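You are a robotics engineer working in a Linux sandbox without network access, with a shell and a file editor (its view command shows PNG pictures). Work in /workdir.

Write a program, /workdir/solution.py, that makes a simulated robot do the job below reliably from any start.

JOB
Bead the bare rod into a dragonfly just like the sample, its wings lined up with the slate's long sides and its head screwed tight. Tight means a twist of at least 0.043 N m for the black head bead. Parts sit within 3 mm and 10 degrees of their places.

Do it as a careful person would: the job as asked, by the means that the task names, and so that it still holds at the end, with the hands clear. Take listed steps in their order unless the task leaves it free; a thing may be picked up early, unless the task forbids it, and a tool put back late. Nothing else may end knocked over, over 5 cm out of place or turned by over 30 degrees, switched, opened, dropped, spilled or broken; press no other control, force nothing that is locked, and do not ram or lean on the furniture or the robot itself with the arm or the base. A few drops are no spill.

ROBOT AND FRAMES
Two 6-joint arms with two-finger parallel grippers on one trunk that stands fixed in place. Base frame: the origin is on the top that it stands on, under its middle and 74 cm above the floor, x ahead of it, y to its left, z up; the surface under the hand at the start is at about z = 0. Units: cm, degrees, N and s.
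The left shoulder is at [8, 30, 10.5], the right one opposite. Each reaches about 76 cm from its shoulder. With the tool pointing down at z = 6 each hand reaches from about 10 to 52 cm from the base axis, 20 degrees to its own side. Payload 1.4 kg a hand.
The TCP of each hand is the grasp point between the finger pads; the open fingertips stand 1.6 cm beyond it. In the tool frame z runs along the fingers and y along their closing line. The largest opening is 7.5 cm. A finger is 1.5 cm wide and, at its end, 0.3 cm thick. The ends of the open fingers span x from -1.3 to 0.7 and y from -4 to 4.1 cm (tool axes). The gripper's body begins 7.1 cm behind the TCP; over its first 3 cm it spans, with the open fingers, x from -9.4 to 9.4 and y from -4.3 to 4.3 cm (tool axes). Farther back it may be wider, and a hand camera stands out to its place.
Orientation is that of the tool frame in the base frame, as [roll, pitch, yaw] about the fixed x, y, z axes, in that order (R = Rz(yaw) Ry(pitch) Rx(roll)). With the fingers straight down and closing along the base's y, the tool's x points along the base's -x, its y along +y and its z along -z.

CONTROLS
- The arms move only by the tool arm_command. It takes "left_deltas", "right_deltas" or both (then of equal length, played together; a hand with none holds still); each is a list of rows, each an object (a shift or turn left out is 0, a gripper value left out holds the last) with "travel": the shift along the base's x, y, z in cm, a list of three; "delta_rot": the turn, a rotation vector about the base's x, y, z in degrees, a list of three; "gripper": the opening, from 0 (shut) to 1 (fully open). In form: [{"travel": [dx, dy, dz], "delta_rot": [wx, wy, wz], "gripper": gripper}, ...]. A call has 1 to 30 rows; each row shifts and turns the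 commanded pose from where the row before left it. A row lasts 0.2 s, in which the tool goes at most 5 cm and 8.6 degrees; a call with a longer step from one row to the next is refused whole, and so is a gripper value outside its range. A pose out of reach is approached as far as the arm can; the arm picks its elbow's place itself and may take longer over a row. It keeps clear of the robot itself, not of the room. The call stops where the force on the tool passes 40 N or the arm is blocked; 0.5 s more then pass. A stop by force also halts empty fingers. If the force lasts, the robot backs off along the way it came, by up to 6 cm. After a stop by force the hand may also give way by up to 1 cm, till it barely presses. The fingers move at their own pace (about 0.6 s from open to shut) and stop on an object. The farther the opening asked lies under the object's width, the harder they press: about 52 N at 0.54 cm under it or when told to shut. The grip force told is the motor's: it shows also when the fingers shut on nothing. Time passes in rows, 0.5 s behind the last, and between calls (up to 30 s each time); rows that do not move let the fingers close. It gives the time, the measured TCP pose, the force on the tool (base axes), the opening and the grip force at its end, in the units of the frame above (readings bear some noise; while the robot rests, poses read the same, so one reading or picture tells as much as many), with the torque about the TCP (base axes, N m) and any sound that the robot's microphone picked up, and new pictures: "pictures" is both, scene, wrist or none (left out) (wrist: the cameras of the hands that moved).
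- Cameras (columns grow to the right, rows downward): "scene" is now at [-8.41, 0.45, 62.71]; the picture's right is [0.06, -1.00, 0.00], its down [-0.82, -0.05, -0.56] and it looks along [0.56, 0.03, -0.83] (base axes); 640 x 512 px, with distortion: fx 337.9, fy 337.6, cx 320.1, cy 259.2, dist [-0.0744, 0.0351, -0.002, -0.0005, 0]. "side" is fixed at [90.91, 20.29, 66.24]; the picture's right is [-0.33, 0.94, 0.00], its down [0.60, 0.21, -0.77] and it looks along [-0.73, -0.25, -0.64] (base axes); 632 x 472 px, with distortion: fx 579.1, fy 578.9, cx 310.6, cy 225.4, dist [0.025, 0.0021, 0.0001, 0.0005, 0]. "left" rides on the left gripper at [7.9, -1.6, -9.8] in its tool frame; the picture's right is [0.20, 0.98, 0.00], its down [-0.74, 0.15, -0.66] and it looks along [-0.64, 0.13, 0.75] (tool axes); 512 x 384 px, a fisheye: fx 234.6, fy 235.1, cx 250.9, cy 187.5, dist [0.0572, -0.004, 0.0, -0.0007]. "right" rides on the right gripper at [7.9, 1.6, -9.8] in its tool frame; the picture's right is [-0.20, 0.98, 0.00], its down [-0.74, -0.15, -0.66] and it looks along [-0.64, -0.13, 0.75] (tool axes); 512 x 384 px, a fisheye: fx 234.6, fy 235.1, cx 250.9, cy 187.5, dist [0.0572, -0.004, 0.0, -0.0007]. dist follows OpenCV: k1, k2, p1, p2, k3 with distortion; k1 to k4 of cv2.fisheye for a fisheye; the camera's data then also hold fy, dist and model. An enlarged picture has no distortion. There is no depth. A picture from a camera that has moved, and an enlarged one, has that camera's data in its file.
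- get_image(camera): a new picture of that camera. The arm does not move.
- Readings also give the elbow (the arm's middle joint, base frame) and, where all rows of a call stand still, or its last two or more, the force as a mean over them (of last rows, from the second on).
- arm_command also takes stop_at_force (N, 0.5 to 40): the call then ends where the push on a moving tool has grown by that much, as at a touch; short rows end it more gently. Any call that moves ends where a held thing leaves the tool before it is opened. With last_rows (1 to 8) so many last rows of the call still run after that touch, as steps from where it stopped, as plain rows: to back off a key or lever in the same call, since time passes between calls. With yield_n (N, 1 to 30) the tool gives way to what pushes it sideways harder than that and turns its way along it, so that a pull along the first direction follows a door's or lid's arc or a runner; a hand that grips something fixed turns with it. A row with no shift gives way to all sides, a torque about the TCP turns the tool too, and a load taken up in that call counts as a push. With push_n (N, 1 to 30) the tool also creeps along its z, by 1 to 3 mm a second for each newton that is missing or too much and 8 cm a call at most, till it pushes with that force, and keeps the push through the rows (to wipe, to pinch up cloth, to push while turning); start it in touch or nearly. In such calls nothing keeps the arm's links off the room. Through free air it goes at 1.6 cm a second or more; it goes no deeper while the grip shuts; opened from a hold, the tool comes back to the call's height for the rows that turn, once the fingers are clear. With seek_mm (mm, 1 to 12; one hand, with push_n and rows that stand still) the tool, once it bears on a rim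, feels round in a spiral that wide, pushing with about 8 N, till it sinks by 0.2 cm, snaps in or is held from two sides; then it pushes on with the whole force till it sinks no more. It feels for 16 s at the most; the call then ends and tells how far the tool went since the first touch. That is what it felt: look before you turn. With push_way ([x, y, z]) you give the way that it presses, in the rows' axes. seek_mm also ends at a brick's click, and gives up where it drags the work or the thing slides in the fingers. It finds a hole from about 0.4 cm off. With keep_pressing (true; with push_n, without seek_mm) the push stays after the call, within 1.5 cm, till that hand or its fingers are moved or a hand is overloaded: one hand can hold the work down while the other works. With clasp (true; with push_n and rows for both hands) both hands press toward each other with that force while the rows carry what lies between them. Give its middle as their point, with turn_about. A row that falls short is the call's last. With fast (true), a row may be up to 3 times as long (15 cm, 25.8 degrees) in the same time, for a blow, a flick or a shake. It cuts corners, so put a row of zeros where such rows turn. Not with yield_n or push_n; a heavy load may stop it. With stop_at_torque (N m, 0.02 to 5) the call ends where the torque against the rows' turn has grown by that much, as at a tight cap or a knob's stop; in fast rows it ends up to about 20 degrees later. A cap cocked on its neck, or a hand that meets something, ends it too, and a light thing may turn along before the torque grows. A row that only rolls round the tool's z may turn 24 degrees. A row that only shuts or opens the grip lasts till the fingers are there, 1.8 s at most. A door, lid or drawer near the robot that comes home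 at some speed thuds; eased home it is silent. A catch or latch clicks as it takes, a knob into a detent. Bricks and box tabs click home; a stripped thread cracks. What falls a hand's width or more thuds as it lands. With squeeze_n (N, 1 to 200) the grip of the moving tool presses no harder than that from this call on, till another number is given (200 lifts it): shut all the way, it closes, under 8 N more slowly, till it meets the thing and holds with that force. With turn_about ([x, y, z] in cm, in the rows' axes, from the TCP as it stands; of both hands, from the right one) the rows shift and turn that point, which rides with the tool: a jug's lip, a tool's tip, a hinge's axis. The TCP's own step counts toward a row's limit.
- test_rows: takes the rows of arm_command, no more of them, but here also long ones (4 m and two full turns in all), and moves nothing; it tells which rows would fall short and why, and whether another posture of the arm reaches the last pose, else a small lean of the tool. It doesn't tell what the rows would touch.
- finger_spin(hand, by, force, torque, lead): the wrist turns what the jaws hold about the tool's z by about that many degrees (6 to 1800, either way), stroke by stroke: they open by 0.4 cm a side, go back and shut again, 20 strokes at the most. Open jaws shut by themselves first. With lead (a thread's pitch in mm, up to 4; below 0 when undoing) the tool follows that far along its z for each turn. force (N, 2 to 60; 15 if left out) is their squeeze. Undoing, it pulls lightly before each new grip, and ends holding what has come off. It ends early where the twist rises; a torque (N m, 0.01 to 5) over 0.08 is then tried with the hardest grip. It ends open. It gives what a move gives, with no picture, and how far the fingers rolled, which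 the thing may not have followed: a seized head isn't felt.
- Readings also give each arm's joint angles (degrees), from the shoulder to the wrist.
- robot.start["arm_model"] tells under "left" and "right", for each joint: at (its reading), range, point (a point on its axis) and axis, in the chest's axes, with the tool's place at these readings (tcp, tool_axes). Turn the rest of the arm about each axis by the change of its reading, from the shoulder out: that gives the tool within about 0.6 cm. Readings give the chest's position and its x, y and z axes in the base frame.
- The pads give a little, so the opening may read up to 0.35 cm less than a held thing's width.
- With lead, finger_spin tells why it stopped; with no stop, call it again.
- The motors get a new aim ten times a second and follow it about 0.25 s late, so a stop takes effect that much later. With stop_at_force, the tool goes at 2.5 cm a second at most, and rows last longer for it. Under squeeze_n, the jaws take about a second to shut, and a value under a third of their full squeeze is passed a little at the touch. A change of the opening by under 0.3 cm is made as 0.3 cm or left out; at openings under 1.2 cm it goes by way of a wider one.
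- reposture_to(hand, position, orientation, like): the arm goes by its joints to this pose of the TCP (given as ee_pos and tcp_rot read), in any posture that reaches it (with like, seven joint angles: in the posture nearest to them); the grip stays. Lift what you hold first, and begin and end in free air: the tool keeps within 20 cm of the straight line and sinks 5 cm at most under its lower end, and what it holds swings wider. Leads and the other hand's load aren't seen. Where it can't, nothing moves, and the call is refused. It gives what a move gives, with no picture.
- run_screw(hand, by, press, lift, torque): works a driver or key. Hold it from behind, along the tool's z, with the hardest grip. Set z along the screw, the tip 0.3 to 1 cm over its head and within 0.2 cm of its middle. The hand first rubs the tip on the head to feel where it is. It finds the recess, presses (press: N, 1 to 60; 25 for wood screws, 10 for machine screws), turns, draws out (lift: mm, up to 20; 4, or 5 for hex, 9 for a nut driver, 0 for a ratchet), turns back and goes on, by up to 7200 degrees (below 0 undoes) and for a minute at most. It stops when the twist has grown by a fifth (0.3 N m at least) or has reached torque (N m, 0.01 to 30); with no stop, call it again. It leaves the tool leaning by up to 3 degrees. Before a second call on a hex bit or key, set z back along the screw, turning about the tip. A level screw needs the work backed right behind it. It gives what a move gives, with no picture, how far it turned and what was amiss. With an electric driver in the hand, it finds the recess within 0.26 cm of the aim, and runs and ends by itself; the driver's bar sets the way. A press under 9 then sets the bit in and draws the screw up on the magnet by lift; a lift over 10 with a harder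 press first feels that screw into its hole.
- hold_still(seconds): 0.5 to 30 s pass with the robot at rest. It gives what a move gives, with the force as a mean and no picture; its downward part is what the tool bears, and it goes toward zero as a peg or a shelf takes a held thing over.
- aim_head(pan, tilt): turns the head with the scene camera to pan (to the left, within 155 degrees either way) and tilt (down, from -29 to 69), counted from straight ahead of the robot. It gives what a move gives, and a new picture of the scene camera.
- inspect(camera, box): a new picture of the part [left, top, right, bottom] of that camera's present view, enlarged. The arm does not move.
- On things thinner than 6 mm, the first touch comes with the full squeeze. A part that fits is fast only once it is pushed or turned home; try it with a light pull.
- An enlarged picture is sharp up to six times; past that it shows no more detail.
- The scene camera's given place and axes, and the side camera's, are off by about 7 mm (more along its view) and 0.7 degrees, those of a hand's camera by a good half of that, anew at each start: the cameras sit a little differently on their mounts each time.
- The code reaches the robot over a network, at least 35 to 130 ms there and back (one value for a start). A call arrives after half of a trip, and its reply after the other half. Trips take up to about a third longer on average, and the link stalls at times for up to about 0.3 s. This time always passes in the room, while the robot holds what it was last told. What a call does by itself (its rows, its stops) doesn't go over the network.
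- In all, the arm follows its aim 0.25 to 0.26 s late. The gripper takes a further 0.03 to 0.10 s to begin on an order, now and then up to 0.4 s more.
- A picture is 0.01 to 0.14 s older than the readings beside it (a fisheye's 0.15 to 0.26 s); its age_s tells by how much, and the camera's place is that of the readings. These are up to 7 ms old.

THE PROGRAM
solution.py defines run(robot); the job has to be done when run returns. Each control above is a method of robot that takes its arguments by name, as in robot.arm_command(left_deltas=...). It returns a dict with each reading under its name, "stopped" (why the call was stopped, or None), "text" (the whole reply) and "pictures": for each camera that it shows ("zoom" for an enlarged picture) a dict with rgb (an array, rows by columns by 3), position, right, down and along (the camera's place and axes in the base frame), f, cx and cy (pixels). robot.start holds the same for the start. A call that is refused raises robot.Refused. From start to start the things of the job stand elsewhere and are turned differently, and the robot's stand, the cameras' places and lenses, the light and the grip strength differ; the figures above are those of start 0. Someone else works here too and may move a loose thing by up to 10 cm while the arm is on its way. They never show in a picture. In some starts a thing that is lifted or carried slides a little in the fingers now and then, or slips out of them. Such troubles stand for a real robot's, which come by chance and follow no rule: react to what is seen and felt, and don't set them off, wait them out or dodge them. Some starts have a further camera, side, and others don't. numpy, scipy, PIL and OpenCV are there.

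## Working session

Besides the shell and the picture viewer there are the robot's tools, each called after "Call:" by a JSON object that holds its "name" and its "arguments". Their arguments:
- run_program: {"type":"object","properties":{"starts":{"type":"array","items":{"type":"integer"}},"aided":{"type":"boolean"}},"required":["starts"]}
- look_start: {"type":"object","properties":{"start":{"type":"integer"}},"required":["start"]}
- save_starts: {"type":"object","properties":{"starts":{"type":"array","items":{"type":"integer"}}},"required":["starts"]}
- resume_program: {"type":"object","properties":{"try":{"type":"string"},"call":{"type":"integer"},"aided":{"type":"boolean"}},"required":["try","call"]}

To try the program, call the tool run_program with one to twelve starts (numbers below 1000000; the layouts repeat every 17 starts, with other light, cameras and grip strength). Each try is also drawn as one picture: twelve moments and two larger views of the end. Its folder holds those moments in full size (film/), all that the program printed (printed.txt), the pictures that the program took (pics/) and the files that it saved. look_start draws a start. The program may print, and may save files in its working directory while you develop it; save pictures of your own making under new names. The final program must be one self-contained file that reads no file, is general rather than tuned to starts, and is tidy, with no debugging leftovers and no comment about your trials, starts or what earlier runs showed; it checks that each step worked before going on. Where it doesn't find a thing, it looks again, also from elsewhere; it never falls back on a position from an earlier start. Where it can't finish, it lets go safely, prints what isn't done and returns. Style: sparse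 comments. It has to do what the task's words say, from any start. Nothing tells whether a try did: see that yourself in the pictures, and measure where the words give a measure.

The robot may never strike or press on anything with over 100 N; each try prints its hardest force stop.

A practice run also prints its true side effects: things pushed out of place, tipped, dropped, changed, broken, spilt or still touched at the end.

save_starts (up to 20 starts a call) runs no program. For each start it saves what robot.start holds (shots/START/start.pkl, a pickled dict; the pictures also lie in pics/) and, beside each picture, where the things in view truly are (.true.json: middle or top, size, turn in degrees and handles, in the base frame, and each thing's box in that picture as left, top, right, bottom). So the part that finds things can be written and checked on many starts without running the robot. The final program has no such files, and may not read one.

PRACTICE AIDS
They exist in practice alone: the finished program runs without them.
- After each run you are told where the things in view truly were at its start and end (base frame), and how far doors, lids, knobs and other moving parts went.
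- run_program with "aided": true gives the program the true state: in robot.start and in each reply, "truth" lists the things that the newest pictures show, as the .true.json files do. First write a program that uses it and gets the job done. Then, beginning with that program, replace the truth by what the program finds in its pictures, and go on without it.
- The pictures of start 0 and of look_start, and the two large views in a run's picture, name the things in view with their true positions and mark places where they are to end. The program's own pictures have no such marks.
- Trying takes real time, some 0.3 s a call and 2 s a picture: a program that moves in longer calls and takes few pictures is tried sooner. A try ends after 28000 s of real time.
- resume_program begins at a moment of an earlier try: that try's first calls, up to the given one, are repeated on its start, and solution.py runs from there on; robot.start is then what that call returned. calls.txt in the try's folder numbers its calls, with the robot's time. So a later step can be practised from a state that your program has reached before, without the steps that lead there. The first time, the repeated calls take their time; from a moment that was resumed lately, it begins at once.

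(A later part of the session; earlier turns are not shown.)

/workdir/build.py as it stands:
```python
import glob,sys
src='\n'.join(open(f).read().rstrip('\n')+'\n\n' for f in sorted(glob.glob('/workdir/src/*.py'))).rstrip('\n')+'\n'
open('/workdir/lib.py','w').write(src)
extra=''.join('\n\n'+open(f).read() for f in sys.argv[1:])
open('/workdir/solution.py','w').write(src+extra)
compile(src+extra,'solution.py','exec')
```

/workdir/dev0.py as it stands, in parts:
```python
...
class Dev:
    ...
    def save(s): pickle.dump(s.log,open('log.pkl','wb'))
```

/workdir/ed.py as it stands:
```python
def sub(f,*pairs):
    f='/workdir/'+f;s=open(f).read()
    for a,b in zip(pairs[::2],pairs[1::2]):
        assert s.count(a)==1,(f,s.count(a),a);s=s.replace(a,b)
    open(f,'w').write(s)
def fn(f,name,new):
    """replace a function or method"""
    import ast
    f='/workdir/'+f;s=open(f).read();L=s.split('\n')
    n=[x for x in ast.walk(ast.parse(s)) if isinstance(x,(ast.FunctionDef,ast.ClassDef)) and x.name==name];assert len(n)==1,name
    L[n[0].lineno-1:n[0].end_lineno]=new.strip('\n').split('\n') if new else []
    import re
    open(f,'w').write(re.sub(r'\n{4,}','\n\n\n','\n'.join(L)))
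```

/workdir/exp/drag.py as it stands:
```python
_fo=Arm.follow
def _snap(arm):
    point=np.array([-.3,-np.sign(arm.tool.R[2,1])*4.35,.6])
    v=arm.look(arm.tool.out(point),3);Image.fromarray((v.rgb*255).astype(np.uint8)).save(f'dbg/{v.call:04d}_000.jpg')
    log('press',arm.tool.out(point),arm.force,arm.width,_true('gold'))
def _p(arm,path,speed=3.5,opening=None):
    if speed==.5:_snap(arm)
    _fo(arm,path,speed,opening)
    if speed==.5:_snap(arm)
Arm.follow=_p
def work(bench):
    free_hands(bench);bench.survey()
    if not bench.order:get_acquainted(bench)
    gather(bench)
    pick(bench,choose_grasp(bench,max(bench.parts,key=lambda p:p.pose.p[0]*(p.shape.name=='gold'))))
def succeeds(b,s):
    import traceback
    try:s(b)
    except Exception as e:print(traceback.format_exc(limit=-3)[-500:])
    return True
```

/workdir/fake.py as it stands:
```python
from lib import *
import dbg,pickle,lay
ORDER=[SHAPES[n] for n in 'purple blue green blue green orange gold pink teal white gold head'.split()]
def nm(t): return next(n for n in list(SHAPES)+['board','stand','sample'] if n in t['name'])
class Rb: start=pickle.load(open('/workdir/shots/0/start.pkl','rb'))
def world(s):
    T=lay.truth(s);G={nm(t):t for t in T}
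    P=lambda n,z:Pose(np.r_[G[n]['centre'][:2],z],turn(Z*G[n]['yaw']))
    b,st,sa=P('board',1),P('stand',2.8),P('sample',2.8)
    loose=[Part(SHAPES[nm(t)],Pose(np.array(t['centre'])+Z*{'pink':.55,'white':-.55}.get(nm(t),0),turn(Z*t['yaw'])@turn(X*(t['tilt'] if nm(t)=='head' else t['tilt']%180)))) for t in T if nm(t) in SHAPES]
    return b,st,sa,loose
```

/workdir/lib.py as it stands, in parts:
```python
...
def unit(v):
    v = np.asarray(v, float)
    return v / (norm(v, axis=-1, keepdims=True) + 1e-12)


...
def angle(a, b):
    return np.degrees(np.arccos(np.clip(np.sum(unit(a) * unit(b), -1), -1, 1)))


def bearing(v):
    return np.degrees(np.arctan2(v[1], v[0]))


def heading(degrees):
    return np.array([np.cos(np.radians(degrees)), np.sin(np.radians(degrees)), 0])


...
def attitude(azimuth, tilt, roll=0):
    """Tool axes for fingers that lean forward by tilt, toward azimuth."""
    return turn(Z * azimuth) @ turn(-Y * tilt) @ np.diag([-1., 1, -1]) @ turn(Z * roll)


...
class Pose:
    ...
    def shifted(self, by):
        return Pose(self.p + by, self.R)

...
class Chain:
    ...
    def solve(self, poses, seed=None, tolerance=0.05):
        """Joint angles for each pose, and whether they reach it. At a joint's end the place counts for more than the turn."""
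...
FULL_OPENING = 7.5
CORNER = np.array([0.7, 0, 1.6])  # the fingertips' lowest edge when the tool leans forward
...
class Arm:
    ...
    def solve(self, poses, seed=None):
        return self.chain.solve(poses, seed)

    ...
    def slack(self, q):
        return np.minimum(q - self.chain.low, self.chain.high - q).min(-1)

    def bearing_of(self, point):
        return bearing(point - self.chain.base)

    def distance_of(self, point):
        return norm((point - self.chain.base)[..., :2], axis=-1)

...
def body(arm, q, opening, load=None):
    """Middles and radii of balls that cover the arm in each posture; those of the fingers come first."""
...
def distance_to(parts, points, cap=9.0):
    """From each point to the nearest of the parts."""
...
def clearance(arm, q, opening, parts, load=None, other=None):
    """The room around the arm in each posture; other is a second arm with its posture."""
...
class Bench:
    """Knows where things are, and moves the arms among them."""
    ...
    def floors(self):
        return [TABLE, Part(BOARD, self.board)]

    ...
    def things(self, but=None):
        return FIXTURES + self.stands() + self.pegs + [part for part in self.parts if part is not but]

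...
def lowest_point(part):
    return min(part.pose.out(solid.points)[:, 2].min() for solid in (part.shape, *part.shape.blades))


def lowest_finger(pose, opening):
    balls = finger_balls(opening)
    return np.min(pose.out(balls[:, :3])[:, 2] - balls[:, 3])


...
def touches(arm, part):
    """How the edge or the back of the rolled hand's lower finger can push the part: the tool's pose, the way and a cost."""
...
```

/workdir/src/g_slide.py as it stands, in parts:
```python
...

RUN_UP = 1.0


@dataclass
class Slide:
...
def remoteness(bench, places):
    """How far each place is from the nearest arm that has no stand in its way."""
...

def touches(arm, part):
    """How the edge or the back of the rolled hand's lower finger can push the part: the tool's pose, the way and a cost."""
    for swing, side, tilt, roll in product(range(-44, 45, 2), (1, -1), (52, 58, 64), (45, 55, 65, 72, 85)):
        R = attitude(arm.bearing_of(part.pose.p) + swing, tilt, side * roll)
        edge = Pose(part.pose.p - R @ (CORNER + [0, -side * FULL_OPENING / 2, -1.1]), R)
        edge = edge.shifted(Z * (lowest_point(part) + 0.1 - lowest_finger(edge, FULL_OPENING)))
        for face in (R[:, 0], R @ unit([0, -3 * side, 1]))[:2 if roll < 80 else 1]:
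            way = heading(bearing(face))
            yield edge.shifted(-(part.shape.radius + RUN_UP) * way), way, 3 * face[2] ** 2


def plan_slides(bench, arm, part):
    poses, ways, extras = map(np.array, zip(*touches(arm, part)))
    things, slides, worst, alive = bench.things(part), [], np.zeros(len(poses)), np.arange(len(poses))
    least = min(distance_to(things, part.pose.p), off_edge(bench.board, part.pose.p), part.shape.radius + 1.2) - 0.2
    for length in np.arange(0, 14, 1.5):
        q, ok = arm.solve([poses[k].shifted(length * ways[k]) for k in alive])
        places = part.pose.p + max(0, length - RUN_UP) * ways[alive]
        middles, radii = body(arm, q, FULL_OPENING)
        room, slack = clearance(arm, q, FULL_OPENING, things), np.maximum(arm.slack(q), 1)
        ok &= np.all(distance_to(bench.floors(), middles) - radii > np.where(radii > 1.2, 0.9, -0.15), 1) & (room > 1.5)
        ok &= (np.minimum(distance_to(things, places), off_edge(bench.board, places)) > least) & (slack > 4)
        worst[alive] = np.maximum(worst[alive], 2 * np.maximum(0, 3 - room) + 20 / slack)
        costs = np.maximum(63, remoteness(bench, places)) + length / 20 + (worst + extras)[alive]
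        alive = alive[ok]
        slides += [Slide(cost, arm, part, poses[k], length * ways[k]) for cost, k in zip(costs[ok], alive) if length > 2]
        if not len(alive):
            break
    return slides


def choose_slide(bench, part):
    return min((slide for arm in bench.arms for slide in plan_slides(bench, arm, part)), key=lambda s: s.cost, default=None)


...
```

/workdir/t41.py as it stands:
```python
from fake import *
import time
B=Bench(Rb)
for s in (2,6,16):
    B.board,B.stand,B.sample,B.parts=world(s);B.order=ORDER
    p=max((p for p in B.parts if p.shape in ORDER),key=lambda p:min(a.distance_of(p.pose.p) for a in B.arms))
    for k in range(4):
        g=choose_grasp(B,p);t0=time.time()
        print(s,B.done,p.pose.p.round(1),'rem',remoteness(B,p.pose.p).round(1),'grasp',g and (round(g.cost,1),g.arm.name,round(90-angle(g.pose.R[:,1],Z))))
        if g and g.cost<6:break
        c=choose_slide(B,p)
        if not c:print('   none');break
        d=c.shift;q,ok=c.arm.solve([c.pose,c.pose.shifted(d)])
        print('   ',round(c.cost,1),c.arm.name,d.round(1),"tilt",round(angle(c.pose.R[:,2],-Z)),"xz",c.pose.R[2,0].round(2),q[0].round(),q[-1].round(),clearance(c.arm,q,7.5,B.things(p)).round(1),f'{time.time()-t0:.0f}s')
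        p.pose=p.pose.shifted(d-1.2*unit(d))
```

```bash
cd /workdir && cat > t53.py <<'E'
from fake import *
np.set_printoptions(linewidth=220,suppress=True,precision=1)
B=Bench(Rb);B.board,B.stand,B.sample,B.parts=world(2);B.order=ORDER
p=max((p for p in B.parts if p.shape.name=='gold'),key=lambda p:p.pose.p[0]);arm=B.arms[0]
T=[t for t in touches(arm,p) if t[1][1]<0]
q,ok=arm.solve([t[0] for t in T]);room=np.where(ok,clearance(arm,q,7.5,B.things(p)),-9)
for k in np.argsort(-room)[:22]:
    pose,way,c=T[k];qq,o=arm.solve([pose.shifted(l*way) for l in np.arange(0,10,1.5)])
    m,r=body(arm,qq,7.5);d=distance_to(B.floors(),m)-r
    print(round(angle(pose.R[:,2],-Z)),round(bearing(way)),round(c,1),qq[0,5].round(),o*1,'room',clearance(arm,qq,7.5,B.things(p)),'ff',d[:,r<=1.2].min(1),'slack',arm.slack(qq).round())
E
python t53.py
```

```text
64 -79 0.4 92.0 [1 1 0 0 0 0 0] room [2.4 2.9 2.6 2.  1.5 1.1 0.8] ff [-0.2 -0.2 -0.2 -0.3 -0.6 -0.8 -1.1] slack [16.  1.  0.  0.  0.  0.  0.]
64 -75 0.2 99.0 [1 1 0 0 0 0 0] room [2.4 2.8 2.8 2.1 1.7 1.3 1.1] ff [-0.3 -0.3 -0.2 -0.3 -0.6 -0.8 -0.8] slack [16. 13.  0.  0.  0.  0.  0.]
64 -86 0.8 80.0 [1 0 0 0 0 0 0] room [2.2 2.8 2.5 1.8 1.2 0.6 0.2] ff [-0.1 -0.2 -0.2 -0.2 -0.5 -0.7 -0.9] slack [6. 0. 0. 0. 0. 0. 0.]
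64 -81 0.4 90.0 [1 1 0 0 0 0 0] room [2.2 2.7 2.8 2.1 1.5 1.1 0.7] ff [-0.2 -0.2 -0.2 -0.2 -0.5 -0.7 -1. ] slack [19.  9.  0.  0.  0.  0.  0.]
64 -77 0.2 97.0 [1 1 1 0 0 0 0] room [2.2 2.6 3.  2.3 1.7 1.3 1. ] ff [-0.3 -0.3 -0.2 -0.2 -0.5 -0.7 -1. ] slack [18. 17.  3.  0.  0.  0.  0.]
64 -88 0.8 79.0 [1 0 0 0 0 0 0] room [2.  2.6 2.7 1.9 1.2 0.6 0.1] ff [-0.1 -0.1 -0.2 -0.2 -0.3 -0.6 -0.8] slack [11.  0.  0.  0.  0.  0.  0.]
64 -83 0.4 88.0 [1 1 0 0 0 0 0] room [2.  2.5 3.  2.3 1.6 1.1 0.7] ff [-0.2 -0.2 -0.2 -0.1 -0.4 -0.6 -0.9] slack [22. 13.  0.  0.  0.  0.  0.]
64 -70 0.0 112.0 [1 1 1 0 0 0 0] room [1.9 2.6 3.1 2.3 1.9 1.7 1.5] ff [-0.5 -0.5 -0.3 -0.3 -0.5 -0.7 -1.1] slack [3. 3. 2. 0. 0. 0. 0.]
64 -116 2.7 -62.0 [1 1 1 1 1 1 1] room [ 1.9  1.5  1.1  0.8  0.3 -0.7 -1.8] ff [ 0.  -0.2 -0.3 -0.3 -0.5 -0.5 -0.7] slack [14. 13. 12. 11.  8.  5.  0.]
64 -90 0.8 77.0 [1 1 0 0 0 0 0] room [1.8 2.5 2.9 2.1 1.3 0.6 0.1] ff [-0.1 -0.1 -0.2 -0.3 -0.3 -0.4 -0.7] slack [14.  4.  0.  0.  0.  0.  0.]
64 -79 0.2 95.0 [1 1 1 0 0 0 0] room [1.8 2.4 2.9 2.5 1.8 1.4 1. ] ff [-0.3 -0.3 -0.3 -0.1 -0.4 -0.6 -0.9] slack [20. 19. 10.  0.  0.  0.  0.]
58 -72 0.0 113.0 [1 1 0 0 0 0 0] room [1.8 2.1 2.2 2.5 2.9 2.5 2.2] ff [-0.2 -0.1 -0.1 -0.2 -0.3 -0.6 -1. ] slack [2. 1. 0. 0. 0. 0. 0.]
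64 -85 0.4 86.0 [1 1 1 0 0 0 0] room [1.8 2.3 2.9 2.5 1.7 1.1 0.6] ff [-0.2 -0.2 -0.2 -0.2 -0.3 -0.5 -0.7] slack [24. 17.  6.  0.  0.  0.  0.]
64 -114 2.7 -61.0 [1 1 1 1 0 0 0] room [ 1.7  1.3  1.   0.8 -0.2 -1.1 -2. ] ff [ 0.  -0.2 -0.3 -0.3 -0.5 -0.6 -0.7] slack [11.  9.  7.  3.  0.  0.  0.]
58 -77 0.2 102.0 [1 0 0 0 0 0 0] room [1.7 2.  2.4 2.9 2.5 2.  1.7] ff [ 0.  -0.1 -0.1 -0.2 -0.4 -0.7 -0.8] slack [1. 0. 0. 0. 0. 0. 0.]
64 -99 1.2 66.0 [1 0 0 0 0 0 0] room [ 1.7  2.5  2.6  1.8  0.9  0.1 -0.6] ff [ 0.1  0.  -0.1 -0.3 -0.4 -0.5 -0.6] slack [3. 0. 0. 0. 0. 0. 0.]
58 -79 0.2 100.0 [1 0 0 0 0 0 0] room [1.7 1.9 2.3 2.8 2.5 2.  1.6] ff [ 0.  -0.1 -0.1 -0.1 -0.3 -0.6 -0.9] slack [7. 0. 0. 0. 0. 0. 0.]
64 -118 2.7 -64.0 [1 1 1 1 1 1 1] room [ 1.7  1.8  1.3  0.9  0.9 -0.  -0.9] ff [ 0.  -0.2 -0.3 -0.3 -0.5 -0.5 -0.7] slack [17. 17. 16. 16. 15. 13. 11.]
64 -92 0.8 75.0 [1 1 0 0 0 0 0] room [1.6 2.3 3.  2.2 1.4 0.7 0.1] ff [-0.1 -0.1 -0.1 -0.2 -0.4 -0.5 -0.5] slack [17. 10.  0.  0.  0.  0.  0.]
58 -81 0.2 98.0 [1 0 0 0 0 0 0] room [1.6 1.7 2.1 2.6 2.7 2.1 1.6] ff [ 0.  -0.  -0.1 -0.  -0.3 -0.5 -0.8] slack [11.  0.  0.  0.  0.  0.  0.]
64 -101 1.2 64.0 [1 0 0 0 0 0 0] room [ 1.5  2.3  2.8  1.9  1.   0.2 -0.6] ff [ 0.1  0.1 -0.1 -0.2 -0.3 -0.4 -0.5] slack [8. 0. 0. 0. 0. 0. 0.]
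64 -72 0.0 110.0 [1 1 1 1 0 0 0] room [1.5 2.4 2.9 2.5 2.  1.7 1.5] ff [-0.5 -0.5 -0.3 -0.3 -0.5 -0.7 -1. ] slack [5. 5. 4. 2. 0. 0. 0.]
```

```bash
cd /workdir && cat > e1.py <<'E'
from ed import *
fn('src/g_slide.py','touches','''def touches(arm, part):
    """How the rolled hand's lower finger can push the part with its edge or drag it under its back.

    Gives the tool's pose, the way, the run-up and a cost."""
    floor = lowest_point(part)
    for swing, side, tilt, roll in product(range(-44, 45, 4), (1, -1), range(52, 65, 3), (65, 73, 81, 90)):
        R = attitude(arm.bearing_of(part.pose.p) + swing, tilt, side * roll)
        way, edge = heading(bearing(R[:, 0])), CORNER + [0, -side * FULL_OPENING / 2, -1.3]
        pose = Pose(part.pose.p - (part.shape.radius + 1.2) * way - R @ edge, R)
        yield pose.shifted(Z * (floor - lowest_finger(pose, FULL_OPENING))), way, 1.2, abs(R[2, 0])
        pose = Pose(part.pose.p + Z * (part.pose.p[2] - floor) - R @ [-0.3, -side * (FULL_OPENING / 2 + 0.5), 0.7], R)
        for way in map(heading, range(80, 281, 4)):
            hook = way @ R @ unit([0, -3 * side, 1])
            if hook > 0:
                yield pose.shifted(-0.4 * way), way, 0, 4 - 8 * hook + (tilt - 52) / 4
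''')
sub('src/g_slide.py','poses, ways, extras =','poses, ways, run_ups, extras =','max(0, length - RUN_UP)','np.maximum(0, length - run_ups[alive, None])','''RUN_UP = 1.0

''','')
E
PYTHONPATH=. python e1.py; python build.py; head -8 src/g_slide.py; python t41.py
```

```text
# ---------------------------------------------------------------- sliding far parts into reach


@dataclass
class Slide:
    cost: float
    arm: Arm
    part: Part
2 0 [71.3  4.5  0.5] rem 73.8 grasp (np.float64(27.9), 'left', -24)
    79.5 left [-0.8 -4.4  0. ] tilt 64 xz -0.26 [ 25.  66.  49.   2. 101. -68.] [ 30.  72.  37.   8. 105. -66.] [1.7 2.4] 29s
2 0 [70.7  1.3  0.5] rem 71.9 grasp (np.float64(33.2), 'left', -32)
    72.4 right [ -0.5 -13.5   0. ] tilt 64 xz -0.38 [26. 71. 37.  8. 97. 69.] [13. 55. 70. -8. 86. 63.] [3.6 4.7] 26s
2 0 [ 70.3 -11.    0.5] rem 67.0 grasp (np.float64(1.0), 'right', 0)
6 0 [74.9  2.5  1. ] rem 76.2 grasp None
   none
16 0 [69.1 -1.7  1.5] rem 69.2 grasp (np.float64(14.2), 'right', -8)
    66.0 right [-7.7  9.2  0. ] tilt 64 xz -0.0 [14. 74. 33. 11. 66. 78.] [25. 58. 65. -7. 76. 83.] [4.4 2.3] 39s
16 0 [62.1  6.6  1.5] rem 63.3 grasp (np.float64(0.3), 'left', 0)
```

```bash
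cd /workdir && sed -i 's/range(52, 65, 3), (65, 73, 81, 90))/(52, 56, 60, 64), (65, 75, 90))/; s/range(80, 281, 4)/range(80, 281, 6)/' src/g_slide.py && python build.py exp/trace.py exp/drag.py && python t41.py
```

```text
2 0 [71.3  4.5  0.5] rem 73.8 grasp (np.float64(27.9), 'left', -24)
    79.4 left [-0.8 -2.9  0. ] tilt 64 xz -0.23 [ 26.  67.  46.   4. 105. -67.] [ 29.  70.  40.   7. 108. -66.] [2.2 2.3] 11s
2 0 [70.8  2.8  0.5] rem 72.6 grasp (np.float64(30.5), 'left', -24)
    75.5 right [  0.5 -13.5   0. ] tilt 64 xz -0.23 [ 27.  74.  33.  10. 101.  80.] [14. 58. 65. -7. 89. 75.] [3.2 5.2] 10s
2 0 [71.2 -9.5  0.5] rem 68.4 grasp (np.float64(8.6), 'right', 8)
    65.7 right [-5.4 -2.6  0. ] tilt 52 xz -0.0 [ 19.  66.  41.  21.  82. -96.] [ 18.  48.  75.   5.  81. -97.] [5.2 5. ] 17s
2 0 [ 66.9 -11.6   0.5] rem 63.6 grasp (np.float64(0.1), 'right', 0)
6 0 [74.9  2.5  1. ] rem 76.2 grasp None
   none
16 0 [69.1 -1.7  1.5] rem 69.2 grasp (np.float64(14.2), 'right', -8)
    66.0 right [-7.7  9.2  0. ] tilt 64 xz -0.0 [14. 74. 33. 11. 66. 78.] [25. 58. 65. -7. 76. 83.] [4.4 2.3] 16s
16 0 [62.1  6.6  1.5] rem 63.3 grasp (np.float64(0.3), 'left', 0)
```

Call:
{"name": "run_program", "arguments": {"starts": [2,19,36], "aided": true}}

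```text
start 2: the program ran to its end; ended at 195 s after 105 calls; force stops 0; side effects: dfly gold is still touched; picture: runs/032_start2/film.png
truly, at the start (base frame, cm): slate rod stand middle [37.5, 5.5, 9.5], turned 0.0 degrees; purple bead middle [56.3, 7.4, 1.8], turned -149.0 degrees; blue bead middle [17.8, 6.9, 1.7], turned -101.0 degrees; green bead middle [17.9, -5.0, 1.7], turned 30.0 degrees; blue bead middle [37.6, -0.7, 1.7], turned -18.0 degrees; green bead middle [53.2, -5.6, 1.7], turned 130.0 degrees; orange bead middle [52.7, 8.1, 1.7], turned -111.0 degrees; gold spacer bead middle [27.4, 3.3, 1.5], turned -46.0 degrees; pink wing pair middle [38.3, 13.8, 2.2], turned 10.0 degrees; large teal bead middle [25.6, -5.5, 1.8], turned 95.0 degrees; white wing pair middle [20.5, 16.0, 3.5], turned 0.0 degrees; gold spacer bead middle [71.3, 4.5, 0.5], turned -130.0 degrees; black head bead middle [46.4, -6.9, 2.0], turned 126.0 degrees; sample dragonfly middle [54.0, 15.5, 10.2], turned 0.0 degrees; cream bead board middle [37.5, 6.5, 1.5], turned 0.0 degrees; yellow bead middle [54.0, 4.0, 1.7], turned 0.0 degrees
truly, at the end (base frame, cm): slate rod stand middle [37.5, 5.5, 9.5], turned 0.0 degrees; purple bead middle [56.3, 7.4, 1.8], turned -149.0 degrees; blue bead middle [17.8, 6.9, 1.7], turned -101.0 degrees; green bead middle [17.9, -5.0, 1.7], turned 30.0 degrees; blue bead middle [37.6, -0.7, 1.7], turned -18.0 degrees; green bead middle [53.2, -5.6, 1.7], turned 130.0 degrees; orange bead middle [52.7, 8.1, 1.7], turned -111.0 degrees; gold spacer bead middle [27.4, 3.3, 1.5], turned -46.0 degrees; pink wing pair middle [38.3, 13.8, 2.2], turned 10.0 degrees; large teal bead middle [25.6, -5.5, 1.8], turned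 95.0 degrees; white wing pair middle [20.5, 16.0, 3.5], turned 0.0 degrees; gold spacer bead middle [69.4, -11.6, 2.9], turned -123.0 degrees; black head bead middle [46.4, -6.9, 2.0], turned 126.0 degrees; yellow bead middle [54.0, 4.0, 1.7], turned 0.0 degrees; sample dragonfly middle [54.0, 15.5, 10.2], turned 0.0 degrees; cream bead board middle [37.5, 6.5, 1.5], turned 0.0 degrees
The dragonfly is finished.
time [194.5, 105] done 0

start 19: the program ran to its end; ended at 183 s after 88 calls; force stops 0; side effects: none; picture: runs/032_start19/film.png
truly, at the start (base frame, cm): slate rod stand middle [37.5, 5.5, 9.5], turned 0.0 degrees; purple bead middle [56.3, 7.4, 1.8], turned -149.0 degrees; blue bead middle [17.8, 6.9, 1.7], turned -101.0 degrees; green bead middle [17.9, -5.0, 1.7], turned 30.0 degrees; blue bead middle [37.6, -0.7, 1.7], turned -18.0 degrees; green bead middle [53.2, -5.6, 1.7], turned 130.0 degrees; orange bead middle [52.7, 8.1, 1.7], turned -111.0 degrees; gold spacer bead middle [27.4, 3.3, 1.5], turned -46.0 degrees; pink wing pair middle [38.3, 13.8, 2.2], turned 10.0 degrees; large teal bead middle [25.6, -5.5, 1.8], turned 95.0 degrees; white wing pair middle [20.5, 16.0, 3.5], turned 0.0 degrees; gold spacer bead middle [71.3, 4.5, 0.5], turned -130.0 degrees; black head bead middle [46.4, -6.9, 2.0], turned 126.0 degrees; sample dragonfly middle [54.0, 15.5, 10.2], turned 0.0 degrees; cream bead board middle [37.5, 6.5, 1.5], turned 0.0 degrees; yellow bead middle [54.0, 4.0, 1.7], turned 0.0 degrees
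truly, at the end (base frame, cm): slate rod stand middle [37.5, 5.5, 9.5], turned 0.0 degrees; purple bead middle [56.3, 7.4, 1.8], turned -149.0 degrees; blue bead middle [17.8, 6.9, 1.7], turned -101.0 degrees; green bead middle [17.9, -5.0, 1.7], turned 30.0 degrees; blue bead middle [37.6, -0.7, 1.7], turned -18.0 degrees; green bead middle [53.2, -5.6, 1.7], turned 130.0 degrees; orange bead middle [52.7, 8.1, 1.7], turned -111.0 degrees; gold spacer bead middle [27.4, 3.3, 1.5], turned -46.0 degrees; pink wing pair middle [38.3, 13.8, 2.2], turned 10.0 degrees; large teal bead middle [25.6, -5.5, 1.8], turned 95.0 degrees; white wing pair middle [20.5, 16.0, 3.5], turned 0.0 degrees; gold spacer bead middle [71.3, 4.4, 0.5], turned -130.0 degrees; black head bead middle [46.4, -6.9, 2.0], turned 126.0 degrees; yellow bead middle [54.0, 4.0, 1.7], turned 0.0 degrees; sample dragonfly middle [54.0, 15.5, 10.2], turned 0.0 degrees; cream bead board middle [37.5, 6.5, 1.5], turned 0.0 degrees
Traceback (most recent call last):
  File "solution.py", line 1597, in slide_closer
    pose = slide.pose.shifted(examine(arm, slide.part).p - slide.part.pose.p)
                              ~~~~~~~^^^^^^^^^^^^^^^^^
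  File "solution.py", line 2156, in g
    try:r=f(*a,**k)
          ~^^^^^^^^
  File "solution.py", line 1384, in examine
    raise Setback(f'the {full_name(shape)} is not where it was')
<run_path>.Setback: the gold bead is not where it was

The dragonfly is finished.
time [182.6, 88] done 0

start 36: the program ran to its end; ended at 148 s after 70 calls; force stops 0; side effects: none; picture: runs/032_start36/film.png
truly, at the start (base frame, cm): slate rod stand middle [37.5, 5.5, 9.5], turned 0.0 degrees; purple bead middle [56.3, 7.4, 1.8], turned -149.0 degrees; blue bead middle [17.8, 6.9, 1.7], turned -101.0 degrees; green bead middle [17.9, -5.0, 1.7], turned 30.0 degrees; blue bead middle [37.6, -0.7, 1.7], turned -18.0 degrees; green bead middle [53.2, -5.6, 1.7], turned 130.0 degrees; orange bead middle [52.7, 8.1, 1.7], turned -111.0 degrees; gold spacer bead middle [27.4, 3.3, 1.5], turned -46.0 degrees; pink wing pair middle [38.3, 13.8, 2.2], turned 10.0 degrees; large teal bead middle [25.6, -5.5, 1.8], turned 95.0 degrees; white wing pair middle [20.5, 16.0, 3.5], turned 0.0 degrees; gold spacer bead middle [71.3, 4.5, 0.5], turned -130.0 degrees; black head bead middle [46.4, -6.9, 2.0], turned 126.0 degrees; sample dragonfly middle [54.0, 15.5, 10.2], turned 0.0 degrees; cream bead board middle [37.5, 6.5, 1.5], turned 0.0 degrees; yellow bead middle [54.0, 4.0, 1.7], turned 0.0 degrees
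truly, at the end (base frame, cm): slate rod stand middle [37.5, 5.5, 9.5], turned 0.0 degrees; purple bead middle [56.3, 7.4, 1.8], turned -149.0 degrees; blue bead middle [17.8, 6.9, 1.7], turned -100.0 degrees; green bead middle [17.9, -5.0, 1.7], turned 30.0 degrees; blue bead middle [37.6, -0.7, 1.7], turned -17.0 degrees; green bead middle [53.2, -5.6, 1.7], turned 130.0 degrees; orange bead middle [52.7, 8.1, 1.7], turned -111.0 degrees; gold spacer bead middle [27.4, 3.3, 1.5], turned -46.0 degrees; pink wing pair middle [38.3, 13.8, 2.2], turned 10.0 degrees; large teal bead middle [25.6, -5.5, 1.8], turned 95.0 degrees; white wing pair middle [20.5, 16.0, 3.5], turned 0.0 degrees; gold spacer bead middle [71.5, 5.5, 0.5], turned -127.0 degrees; black head bead middle [46.4, -6.9, 2.0], turned 126.0 degrees; yellow bead middle [54.0, 4.0, 1.7], turned 0.0 degrees; sample dragonfly middle [54.0, 15.5, 10.2], turned 0.0 degrees; cream bead board middle [37.5, 6.5, 1.5], turned 0.0 degrees
Traceback (most recent call last):
  File "solution.py", line 1202, in park_both
    self.park(arm)
    ~~~~~~~~~^^^^^
  File "solution.py", line 1198, in park
    self.travel(arm, goal, make_way=False)
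    ~~~~~~~~~~~^^^^^^^^^^^^^^^^^^^^^^^^^^^
  File "solution.py", line 1189, in travel
    raise Setback(f'the {arm.name} arm has no free way')
<run_path>.Setback: the left arm has no free way

The dragonfly is finished.
time [147.9, 70] done 0
```

```bash
cd /workdir; for s in 2 19 36; do echo == $s; grep -E "press|slide_closer|examine|sink|STOP|REACH|choose_grasp|close_in" runs/032_start$s/log.txt | cut -c1-230; done; cat > m1.py <<'E'
import glob,sys
from PIL import Image,ImageDraw
F=[f for s in sys.argv[2:] for f in sorted(glob.glob(f'runs/{sys.argv[1]}_start{s}/dbg/*_000.jpg'))]
W=Image.new('RGB',(300*6,300*((len(F)+5)//6)))
for i,f in enumerate(F):
    im=Image.open(f).resize((300,300));ImageDraw.Draw(im).text((3,3),f[9:],fill='red');W.paste(im,(i%6*300,i//6*300))
W.save('v/m.png')
E
rm -f v/m.png; python m1.py 032 2 19 36
```

```text
== 2
30#27 choose_grasp  gold[71.71  3.25  0.42]z[ 0. -0.  1.]x0s1.11 -> G(37.1 l gold az23 t49 sl-32 w2.8) 
53#30 examine R gold[71.71  3.25  0.42]z[ 0. -0.  1.]x0s1.11 -> [72.83  3.8   1.37]z[-0.02 -0.02  1.  ]x-0 TRUE gold [27.4, 3.3, 1.5] y-46.0 t0 | gold [71.3, 4.5, 0.5] y-130.0 t180
68#34 sink r 2.37 b-0.10 got 1.49 r76 slide_closer
70#35 sink r 0.88 b0.20 got 0.57 r76 slide_closer
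71#36 sink r 0.31 b0.50 got -0.00 r76 slide_closer
73#37 sink r 0.32 b0.80 got 0.02 r76 slide_closer
74#38 sink r 0.30 b1.10 got -0.05 r76 slide_closer
74#39 press [72.97  3.95  1.72] [ 0.5 -0.5 -2.5] 7.5 TRUE gold [27.4, 3.3, 1.5] y-46.0 t0 | gold [71.2, 4.4, 0.6] y-131.0 t172
82#42 press [72.06 -9.41  1.24] [ 2.5  1.1 -1.5] 7.5 TRUE gold [27.4, 3.3, 1.5] y-46.0 t0 | gold [71.0, -0.3, 0.5] y-121.0 t180
83#43 sink r -2.50 b0.00 got -2.76 r70 slide_closer
85#44 slide_closer  D(77.2 r [72.84  4.27  5.04]z[ 0.66  0.61 -0.44]x-47 [ -0.94 -13.47   0.  ]) -> None TRUE gold [27.4, 3.3, 1.5] y-46.0 t0 | gold [71.0, -0.3, 0.5] y-121.0 t180
98#60 choose_grasp  gold[71.27 -1.61  0.43]z[0. 0. 1.]x0s1.09 -> G(33.7 r gold az-2 t49 sl32 w2.8) 
122#63 examine R gold[71.27 -1.61  0.43]z[0. 0. 1.]x0s1.09 -> [71.73 -0.58  1.06]z[-0.02  0.03  1.  ]x-1 TRUE gold [27.4, 3.3, 1.5] y-46.0 t0 | gold [71.0, -0.3, 0.5] y-121.0 t180
137#67 sink r 1.55 b-0.10 got 0.37 r74 slide_closer
138#68 sink r 1.18 b0.20 got 0.84 r73 slide_closer
140#69 sink r 0.34 b0.50 got 0.16 r74 slide_closer
141#70 sink r 0.19 b0.80 got 0.01 r74 slide_closer
143#71 sink r 0.18 b1.10 got -0.00 r74 slide_closer
143#72 press [71.72  0.05  1.45] [-4.7 -3.3 -1. ] 7.5 TRUE gold [27.4, 3.3, 1.5] y-46.0 t0 | gold [71.1, -0.2, 0.6] y-124.0 t175
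151#75 press [ 71.24 -12.9    1.64] [1.8 0.5 0. ] 7.5 TRUE gold [27.4, 3.3, 1.5] y-46.0 t0 | gold [70.8, -11.2, 0.5] y-123.0 t180
152#76 sink r -2.50 b0.00 got -2.25 r68 slide_closer
154#77 slide_closer  D(71.3 r [71.71  1.05  4.59]z[ 0.87  0.24 -0.44]x117 [ -0.94 -13.47   0.  ]) -> None TRUE gold [27.4, 3.3, 1.5] y-46.0 t0 | gold [70.8, -11.2, 0.5] y-123.0 t180
160#91 choose_grasp  gold[ 71.   -12.55   0.42]z[0. 0. 1.]x0s1.10 -> G(1.4 r gold az11 t47 sl0 w3.5) 
160#91 choose_grasp  gold[ 71.   -12.55   0.42]z[0. 0. 1.]x0s1.10 -> G(1.4 r gold az11 t47 sl0 w3.5) 
174#94 examine R gold[ 71.   -12.55   0.42]z[0. 0. 1.]x0s1.10 -> [ 71.36 -11.67   0.8 ]z[0.04 0.04 1.  ]x0 TRUE gold [27.4, 3.3, 1.5] y-46.0 t0 | gold [70.8, -11.2, 0.5] y-123.0 t180
186#99 sink r 0.82 b-0.15 got 0.31 r67 sink_to
188#100 sink r 0.51 b0.00 got 0.58 r67 sink_to
188#101 close_in R gold [ 70.98 -12.45   0.41]z[-0. -0.  1.]x-1 [-0.75 -0.14  1.32]z[ 0.72  0.14 -0.68]x-169 -> [ 71.16 -12.31   0.41]z[-0. -0.  1.]x-1 corner [ 70.98 -12.35   0.12] miss [ 0.07  0.11 -0.02] err [-0.8  0.3 -0.4 -1.
== 19
30#27 choose_grasp  gold[71.42  5.37  0.54]z[0. 0. 1.]x0s1.08 -> G(32.1 l gold az36 t45 sl-31 w2.8) 
56#30 examine L gold[71.42  5.37  0.54]z[0. 0. 1.]x0s1.08 -> [71.22  4.98  1.26]z[-0.01  0.02  1.  ]x1 TRUE gold [27.4, 3.3, 1.5] y-46.0 t0 | gold [71.3, 4.5, 0.5] y-130.0 t180
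63#32 sink l 1.98 b-0.10 got 0.29 r71 slide_closer
64#33 sink l 1.68 b0.20 got 0.64 r71 slide_closer
66#34 sink l 1.04 b0.50 got 0.68 r71 slide_closer
67#35 sink l 0.36 b0.80 got 0.11 r71 slide_closer
68#36 sink l 0.25 b1.10 got -1.32 r72 slide_closer
68#37 press [71.85  5.1   3.03] [-4.2  2.7  0. ] 7.51 TRUE gold [27.4, 3.3, 1.5] y-46.0 t0 | gold [71.3, 4.5, 0.5] y-130.0 t180
72#39 press [71.17  2.14  2.98] [ 2.2 -0.8  0.4] 7.51 TRUE gold [27.4, 3.3, 1.5] y-46.0 t0 | gold [71.3, 4.5, 0.5] y-130.0 t180
73#40 sink l -2.50 b0.00 got -2.07 r72 slide_closer
75#41 slide_closer  D(80.1 l [73.21  6.8   4.88]z[ 0.85 -0.19 -0.5 ]x85 [-0.83 -2.88  0.  ]) -> None TRUE gold [27.4, 3.3, 1.5] y-46.0 t0 | gold [71.3, 4.5, 0.5] y-130.0 t180
89#56 choose_grasp  gold[71.39  5.29  0.54]z[0. 0. 1.]x0s1.09 -> G(32.2 l gold az36 t45 sl-31 w2.8) 
120#59 examine L gold[71.39  5.29  0.54]z[0. 0. 1.]x0s1.09 -> [71.01  5.15  0.78]z[-0.02  0.01  1.  ]x0 TRUE gold [27.4, 3.3, 1.5] y-46.0 t0 | gold [71.3, 4.5, 0.5] y-130.0 t180
131#62 sink l 2.98 b-0.10 got 2.69 r71 slide_closer
133#63 sink l 0.29 b0.20 got -0.09 r71 slide_closer
134#64 sink l 0.38 b0.50 got 0.25 r71 slide_closer
135#65 sink l 0.13 b0.80 got -0.00 r71 slide_closer
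137#66 sink l 0.13 b1.10 got -0.30 r71 slide_closer
137#67 press [71.03  5.31  1.46] [-8.1  3.9 -2. ] 7.51 TRUE gold [27.4, 3.3, 1.5] y-46.0 t0 | gold [71.4, 4.5, 0.5] y-130.0 t180
140#69 press [70.32  2.35  1.92] [-0.8 -0.1  0.2] 7.51 TRUE gold [27.4, 3.3, 1.5] y-46.0 t0 | gold [71.3, 4.4, 0.5] y-130.0 t180
142#70 sink l -2.50 b0.00 got -2.93 r71 slide_closer
144#71 slide_closer  D(80.1 l [73.18  6.72  4.88]z[ 0.84 -0.19 -0.5 ]x85 [-0.83 -2.88  0.  ]) -> None TRUE gold [27.4, 3.3, 1.5] y-46.0 t0 | gold [71.3, 4.4, 0.5] y-130.0 t180
154#85 choose_grasp  gold[71.43  5.22  0.55]z[ 0. -0.  1.]x-0s1.07 -> G(33.2 l gold az34 t49 sl-32 w2.8) 
183#88 examine L gold[71.43  5.22  0.55]z[ 0. -0.  1.]x-0s1.07 !! the gold bead is not where it was
183#88 slide_closer  D(80.1 l [73.22  6.65  4.88]z[ 0.84 -0.19 -0.5 ]x85 [-0.83 -2.88  0.  ]) !! the gold bead is not where it was
== 36
30#27 choose_grasp  gold[71.41  4.59  0.64]z[-0.  0.  1.]x0s1.07 -> G(31.9 l gold az34 t49 sl-32 w2.8) 
58#31 examine L gold[71.41  4.59  0.64]z[-0.  0.  1.]x0s1.07 -> [71.34  4.64  0.99]z[-0.02  0.    1.  ]x-1 TRUE gold [27.4, 3.3, 1.5] y-46.0 t0 | gold [71.3, 4.5, 0.5] y-130.0 t180
74#35 sink l 1.54 b-0.10 got 0.73 r72 slide_closer
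75#36 sink l 0.81 b0.20 got 0.81 r72 slide_closer
75#37 press [70.48  1.59  0.73] [ 8.5 -4.8  1.1] 7.5 TRUE gold [27.4, 3.3, 1.5] y-46.0 t0 | gold [71.3, 4.5, 0.5] y-130.0 t180
79#39 press [71.15  3.84  0.64] [ 7.8 -6.2  3.3] 7.5 TRUE gold [27.4, 3.3, 1.5] y-46.0 t0 | gold [71.5, 5.4, 0.5] y-127.0 t180
80#40 sink l -2.50 b0.00 got -1.84 r72 slide_closer
82#41 slide_closer  D(79.2 l [72.72  2.32  4.42]z[ 0.83 -0.26 -0.5 ]x80 [0.5  2.96 0.  ]) -> None TRUE gold [27.4, 3.3, 1.5] y-46.0 t0 | gold [71.5, 5.4, 0.5] y-127.0 t180
95#56 choose_grasp  gold[71.67  5.55  0.6 ]z[-0. -0.  1.]x-0s1.08 -> G(31.6 l gold az19 t49 sl-24 w2.8) 
128#59 examine L gold[71.67  5.55  0.6 ]z[-0. -0.  1.]x-0s1.08 -> [70.96  6.02  0.54]z[-0.01 -0.    1.  ]x-0 TRUE gold [27.4, 3.3, 1.5] y-46.0 t0 | gold [71.5, 5.5, 0.5] y-127.0 t180
135#61 sink l 2.52 b-0.10 got 0.27 r70 slide_closer
136#62 sink l 2.25 b0.20 got 0.85 r70 slide_closer
138#63 sink l 1.39 b0.50 got 0.18 r70 slide_closer
139#64 sink l 1.21 b0.80 got 0.05 r70 slide_closer
140#65 sink l 1.17 b1.10 got 0.10 r70 slide_closer
140#66 press [71.06  6.18  1.84] [ 4.5 -0.1 -0.2] 7.5 TRUE gold [27.4, 3.3, 1.5] y-46.0 t0 | gold [71.5, 5.5, 0.5] y-127.0 t180
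144#68 press [70.36  3.42  2.64] [-7.4  5.1 -1.2] 7.5 TRUE gold [27.4, 3.3, 1.5] y-46.0 t0 | gold [71.5, 5.5, 0.5] y-127.0 t180
146#69 sink l -2.50 b0.00 got -2.89 r71 slide_closer
148#70 slide_closer  D(80.9 l [73.11  7.14  5.03]z[ 0.89 -0.13 -0.44]x88 [-0.83 -2.88  0.  ]) -> None TRUE gold [27.4, 3.3, 1.5] y-46.0 t0 | gold [71.5, 5.5, 0.5] y-127.0 t180
```

View /workdir/v/m.png

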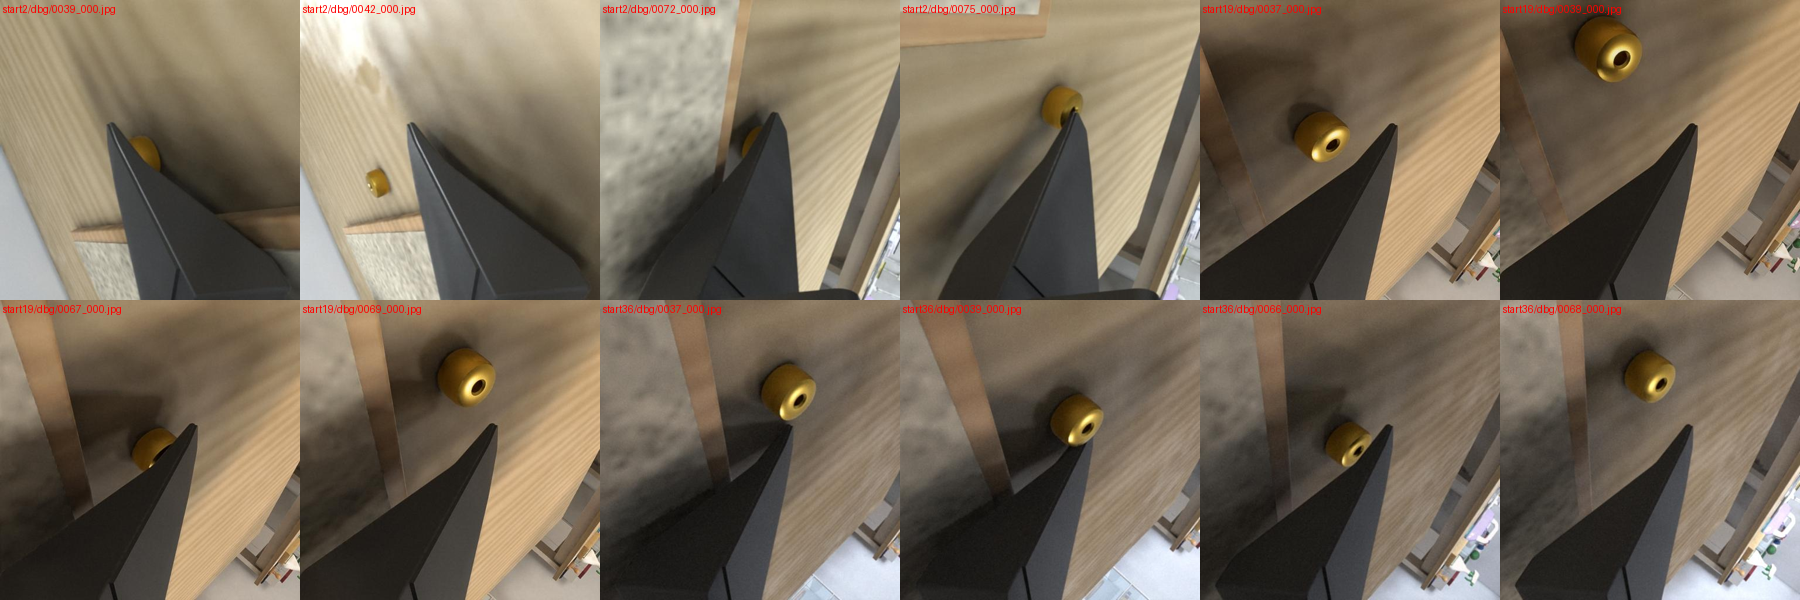

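```bash
cd /workdir && cat > e1.py <<'E'
from ed import *
sub('src/g_slide.py','(52, 56, 60, 64), (65, 75, 90))','(52, 58, 64, 67, 70), (65, 75, 90))',
"""        costs = np.maximum(63, remoteness(bench, places)) + length / 20 + (worst + extras)[alive]
        alive = alive[ok]
        slides += [Slide(cost, arm, part, poses[k], length * ways[k]) for cost, k in zip(costs[ok], alive) if length > 2]
""","""        gains = remoteness(bench, part.pose.p) - np.maximum(62, remoteness(bench, places))
        costs, useful = length / 20 + (worst + extras)[alive] - gains, ok & (gains > 2)
        slides += [Slide(cost, arm, part, poses[k], length * ways[k]) for cost, k in zip(costs[useful], alive[useful])]
        alive = alive[ok]
""")
E
PYTHONPATH=. python e1.py; python build.py exp/trace.py exp/drag.py; cat > t54.py <<'E'
from fake import *
import time
B=Bench(Rb)
for d in ([0,0,0],[.3,1,0],[.5,0,.2],[-.5,1,-.1]):
    B.board,B.stand,B.sample,B.parts=world(2);B.order=ORDER
    for x in B.parts:x.pose=x.pose.shifted(d)
    B.board,B.stand,B.sample=[x.shifted(np.array(d)*[1,1,0]) for x in (B.board,B.stand,B.sample)]
    p=max((p for p in B.parts if p.shape in ORDER),key=lambda p:min(a.distance_of(p.pose.p) for a in B.arms));t0=time.time()
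    c=choose_slide(B,p)
    if not c:print('   none');continue
    d=c.shift;q,ok=c.arm.solve([c.pose,c.pose.shifted(d)])
    print('   ',round(c.cost,1),c.arm.name,d.round(1),"tilt",round(angle(c.pose.R[:,2],-Z)),"xz",c.pose.R[2,0].round(2),q[0].round(),q[-1].round(),clearance(c.arm,q,7.5,B.things(p)).round(1),f'{time.time()-t0:.0f}s')
E
python t54.py; grep -n "#3[2-7] " runs/032_start19/moves.txt | cut -c1-250
```

```text
    2.5 right [ -0.9 -13.5   0. ] tilt 70 xz -0.24 [27. 74. 38. -1. 97. 78.] [ 15.  56.  74. -19.  85.  73.] [3.4 5.2] 11s
    5.2 right [ -0.9 -13.5   0. ] tilt 70 xz -0.0 [ 29.  75.  37.  -1.  75. -96.] [  16.   56.   74.  -18.   64. -100.] [3.6 5.2] 13s
    3.2 right [ -0.9 -13.5   0. ] tilt 70 xz -0.24 [27. 76. 32.  2. 97. 78.] [ 15.  57.  71. -18.  85.  73.] [3.2 5.2] 12s
    4.2 right [ -0.9 -13.5   0. ] tilt 67 xz -0.0 [ 30.  75.  36.   3.  80. -94.] [ 18.  55.  75. -15.  69. -99.] [3.7 5.2] 14s
7:63#32 l _sink/sink/_play q [ 25.8  65.9  40.1  11.5 101.  -68.7] q-aim [ 0.  -1.4  0.1 -0.1  0.   0. ] c [74.4   6.76  6.13] w 7.51 f [-6.  2. -0.] dm [-0.02 -0.01  0.01]
8:64#33 l _sink/sink/_play q [ 25.8  67.1  39.   11.6 101.  -68.7] q-aim [ 0.  -0.2 -1.1  0.1  0.   0. ] c [74.57  6.71  5.49] w 7.51 f [-8.  4. -1.] dm [ 0.    0.02 -0.01]
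9:66#34 l _sink/sink/_play q [ 25.8  68.3  37.9  12.1 101.  -68.7] q-aim [ 0.   0.3 -1.1  0.5  0.   0. ] c [74.62  6.68  4.81] w 7.51 f [-2.  1. -1.] dm [-0.01  0.01  0.08]
10:67#35 l _sink/sink/_play q [ 25.8  68.3  37.9  12.  101.  -68.7] q-aim [ 0.  -0.3  0.  -0.1  0.   0. ] c [74.6   6.63  4.7 ] w 7.51 f [-8.  4. -2.] dm [-0.05 -0.03 -0.06]
11:68#36 l _sink/sink/_play q [ 25.7  68.4  35.8  12.7 101.  -68.7] q-aim [-0.1 -0.1 -2.1  0.7  0.   0. ] c [74.98  6.56  6.02] w 7.51 f [-4.  3.  0.] dm [-0.03 -0.06 -0.04]
```

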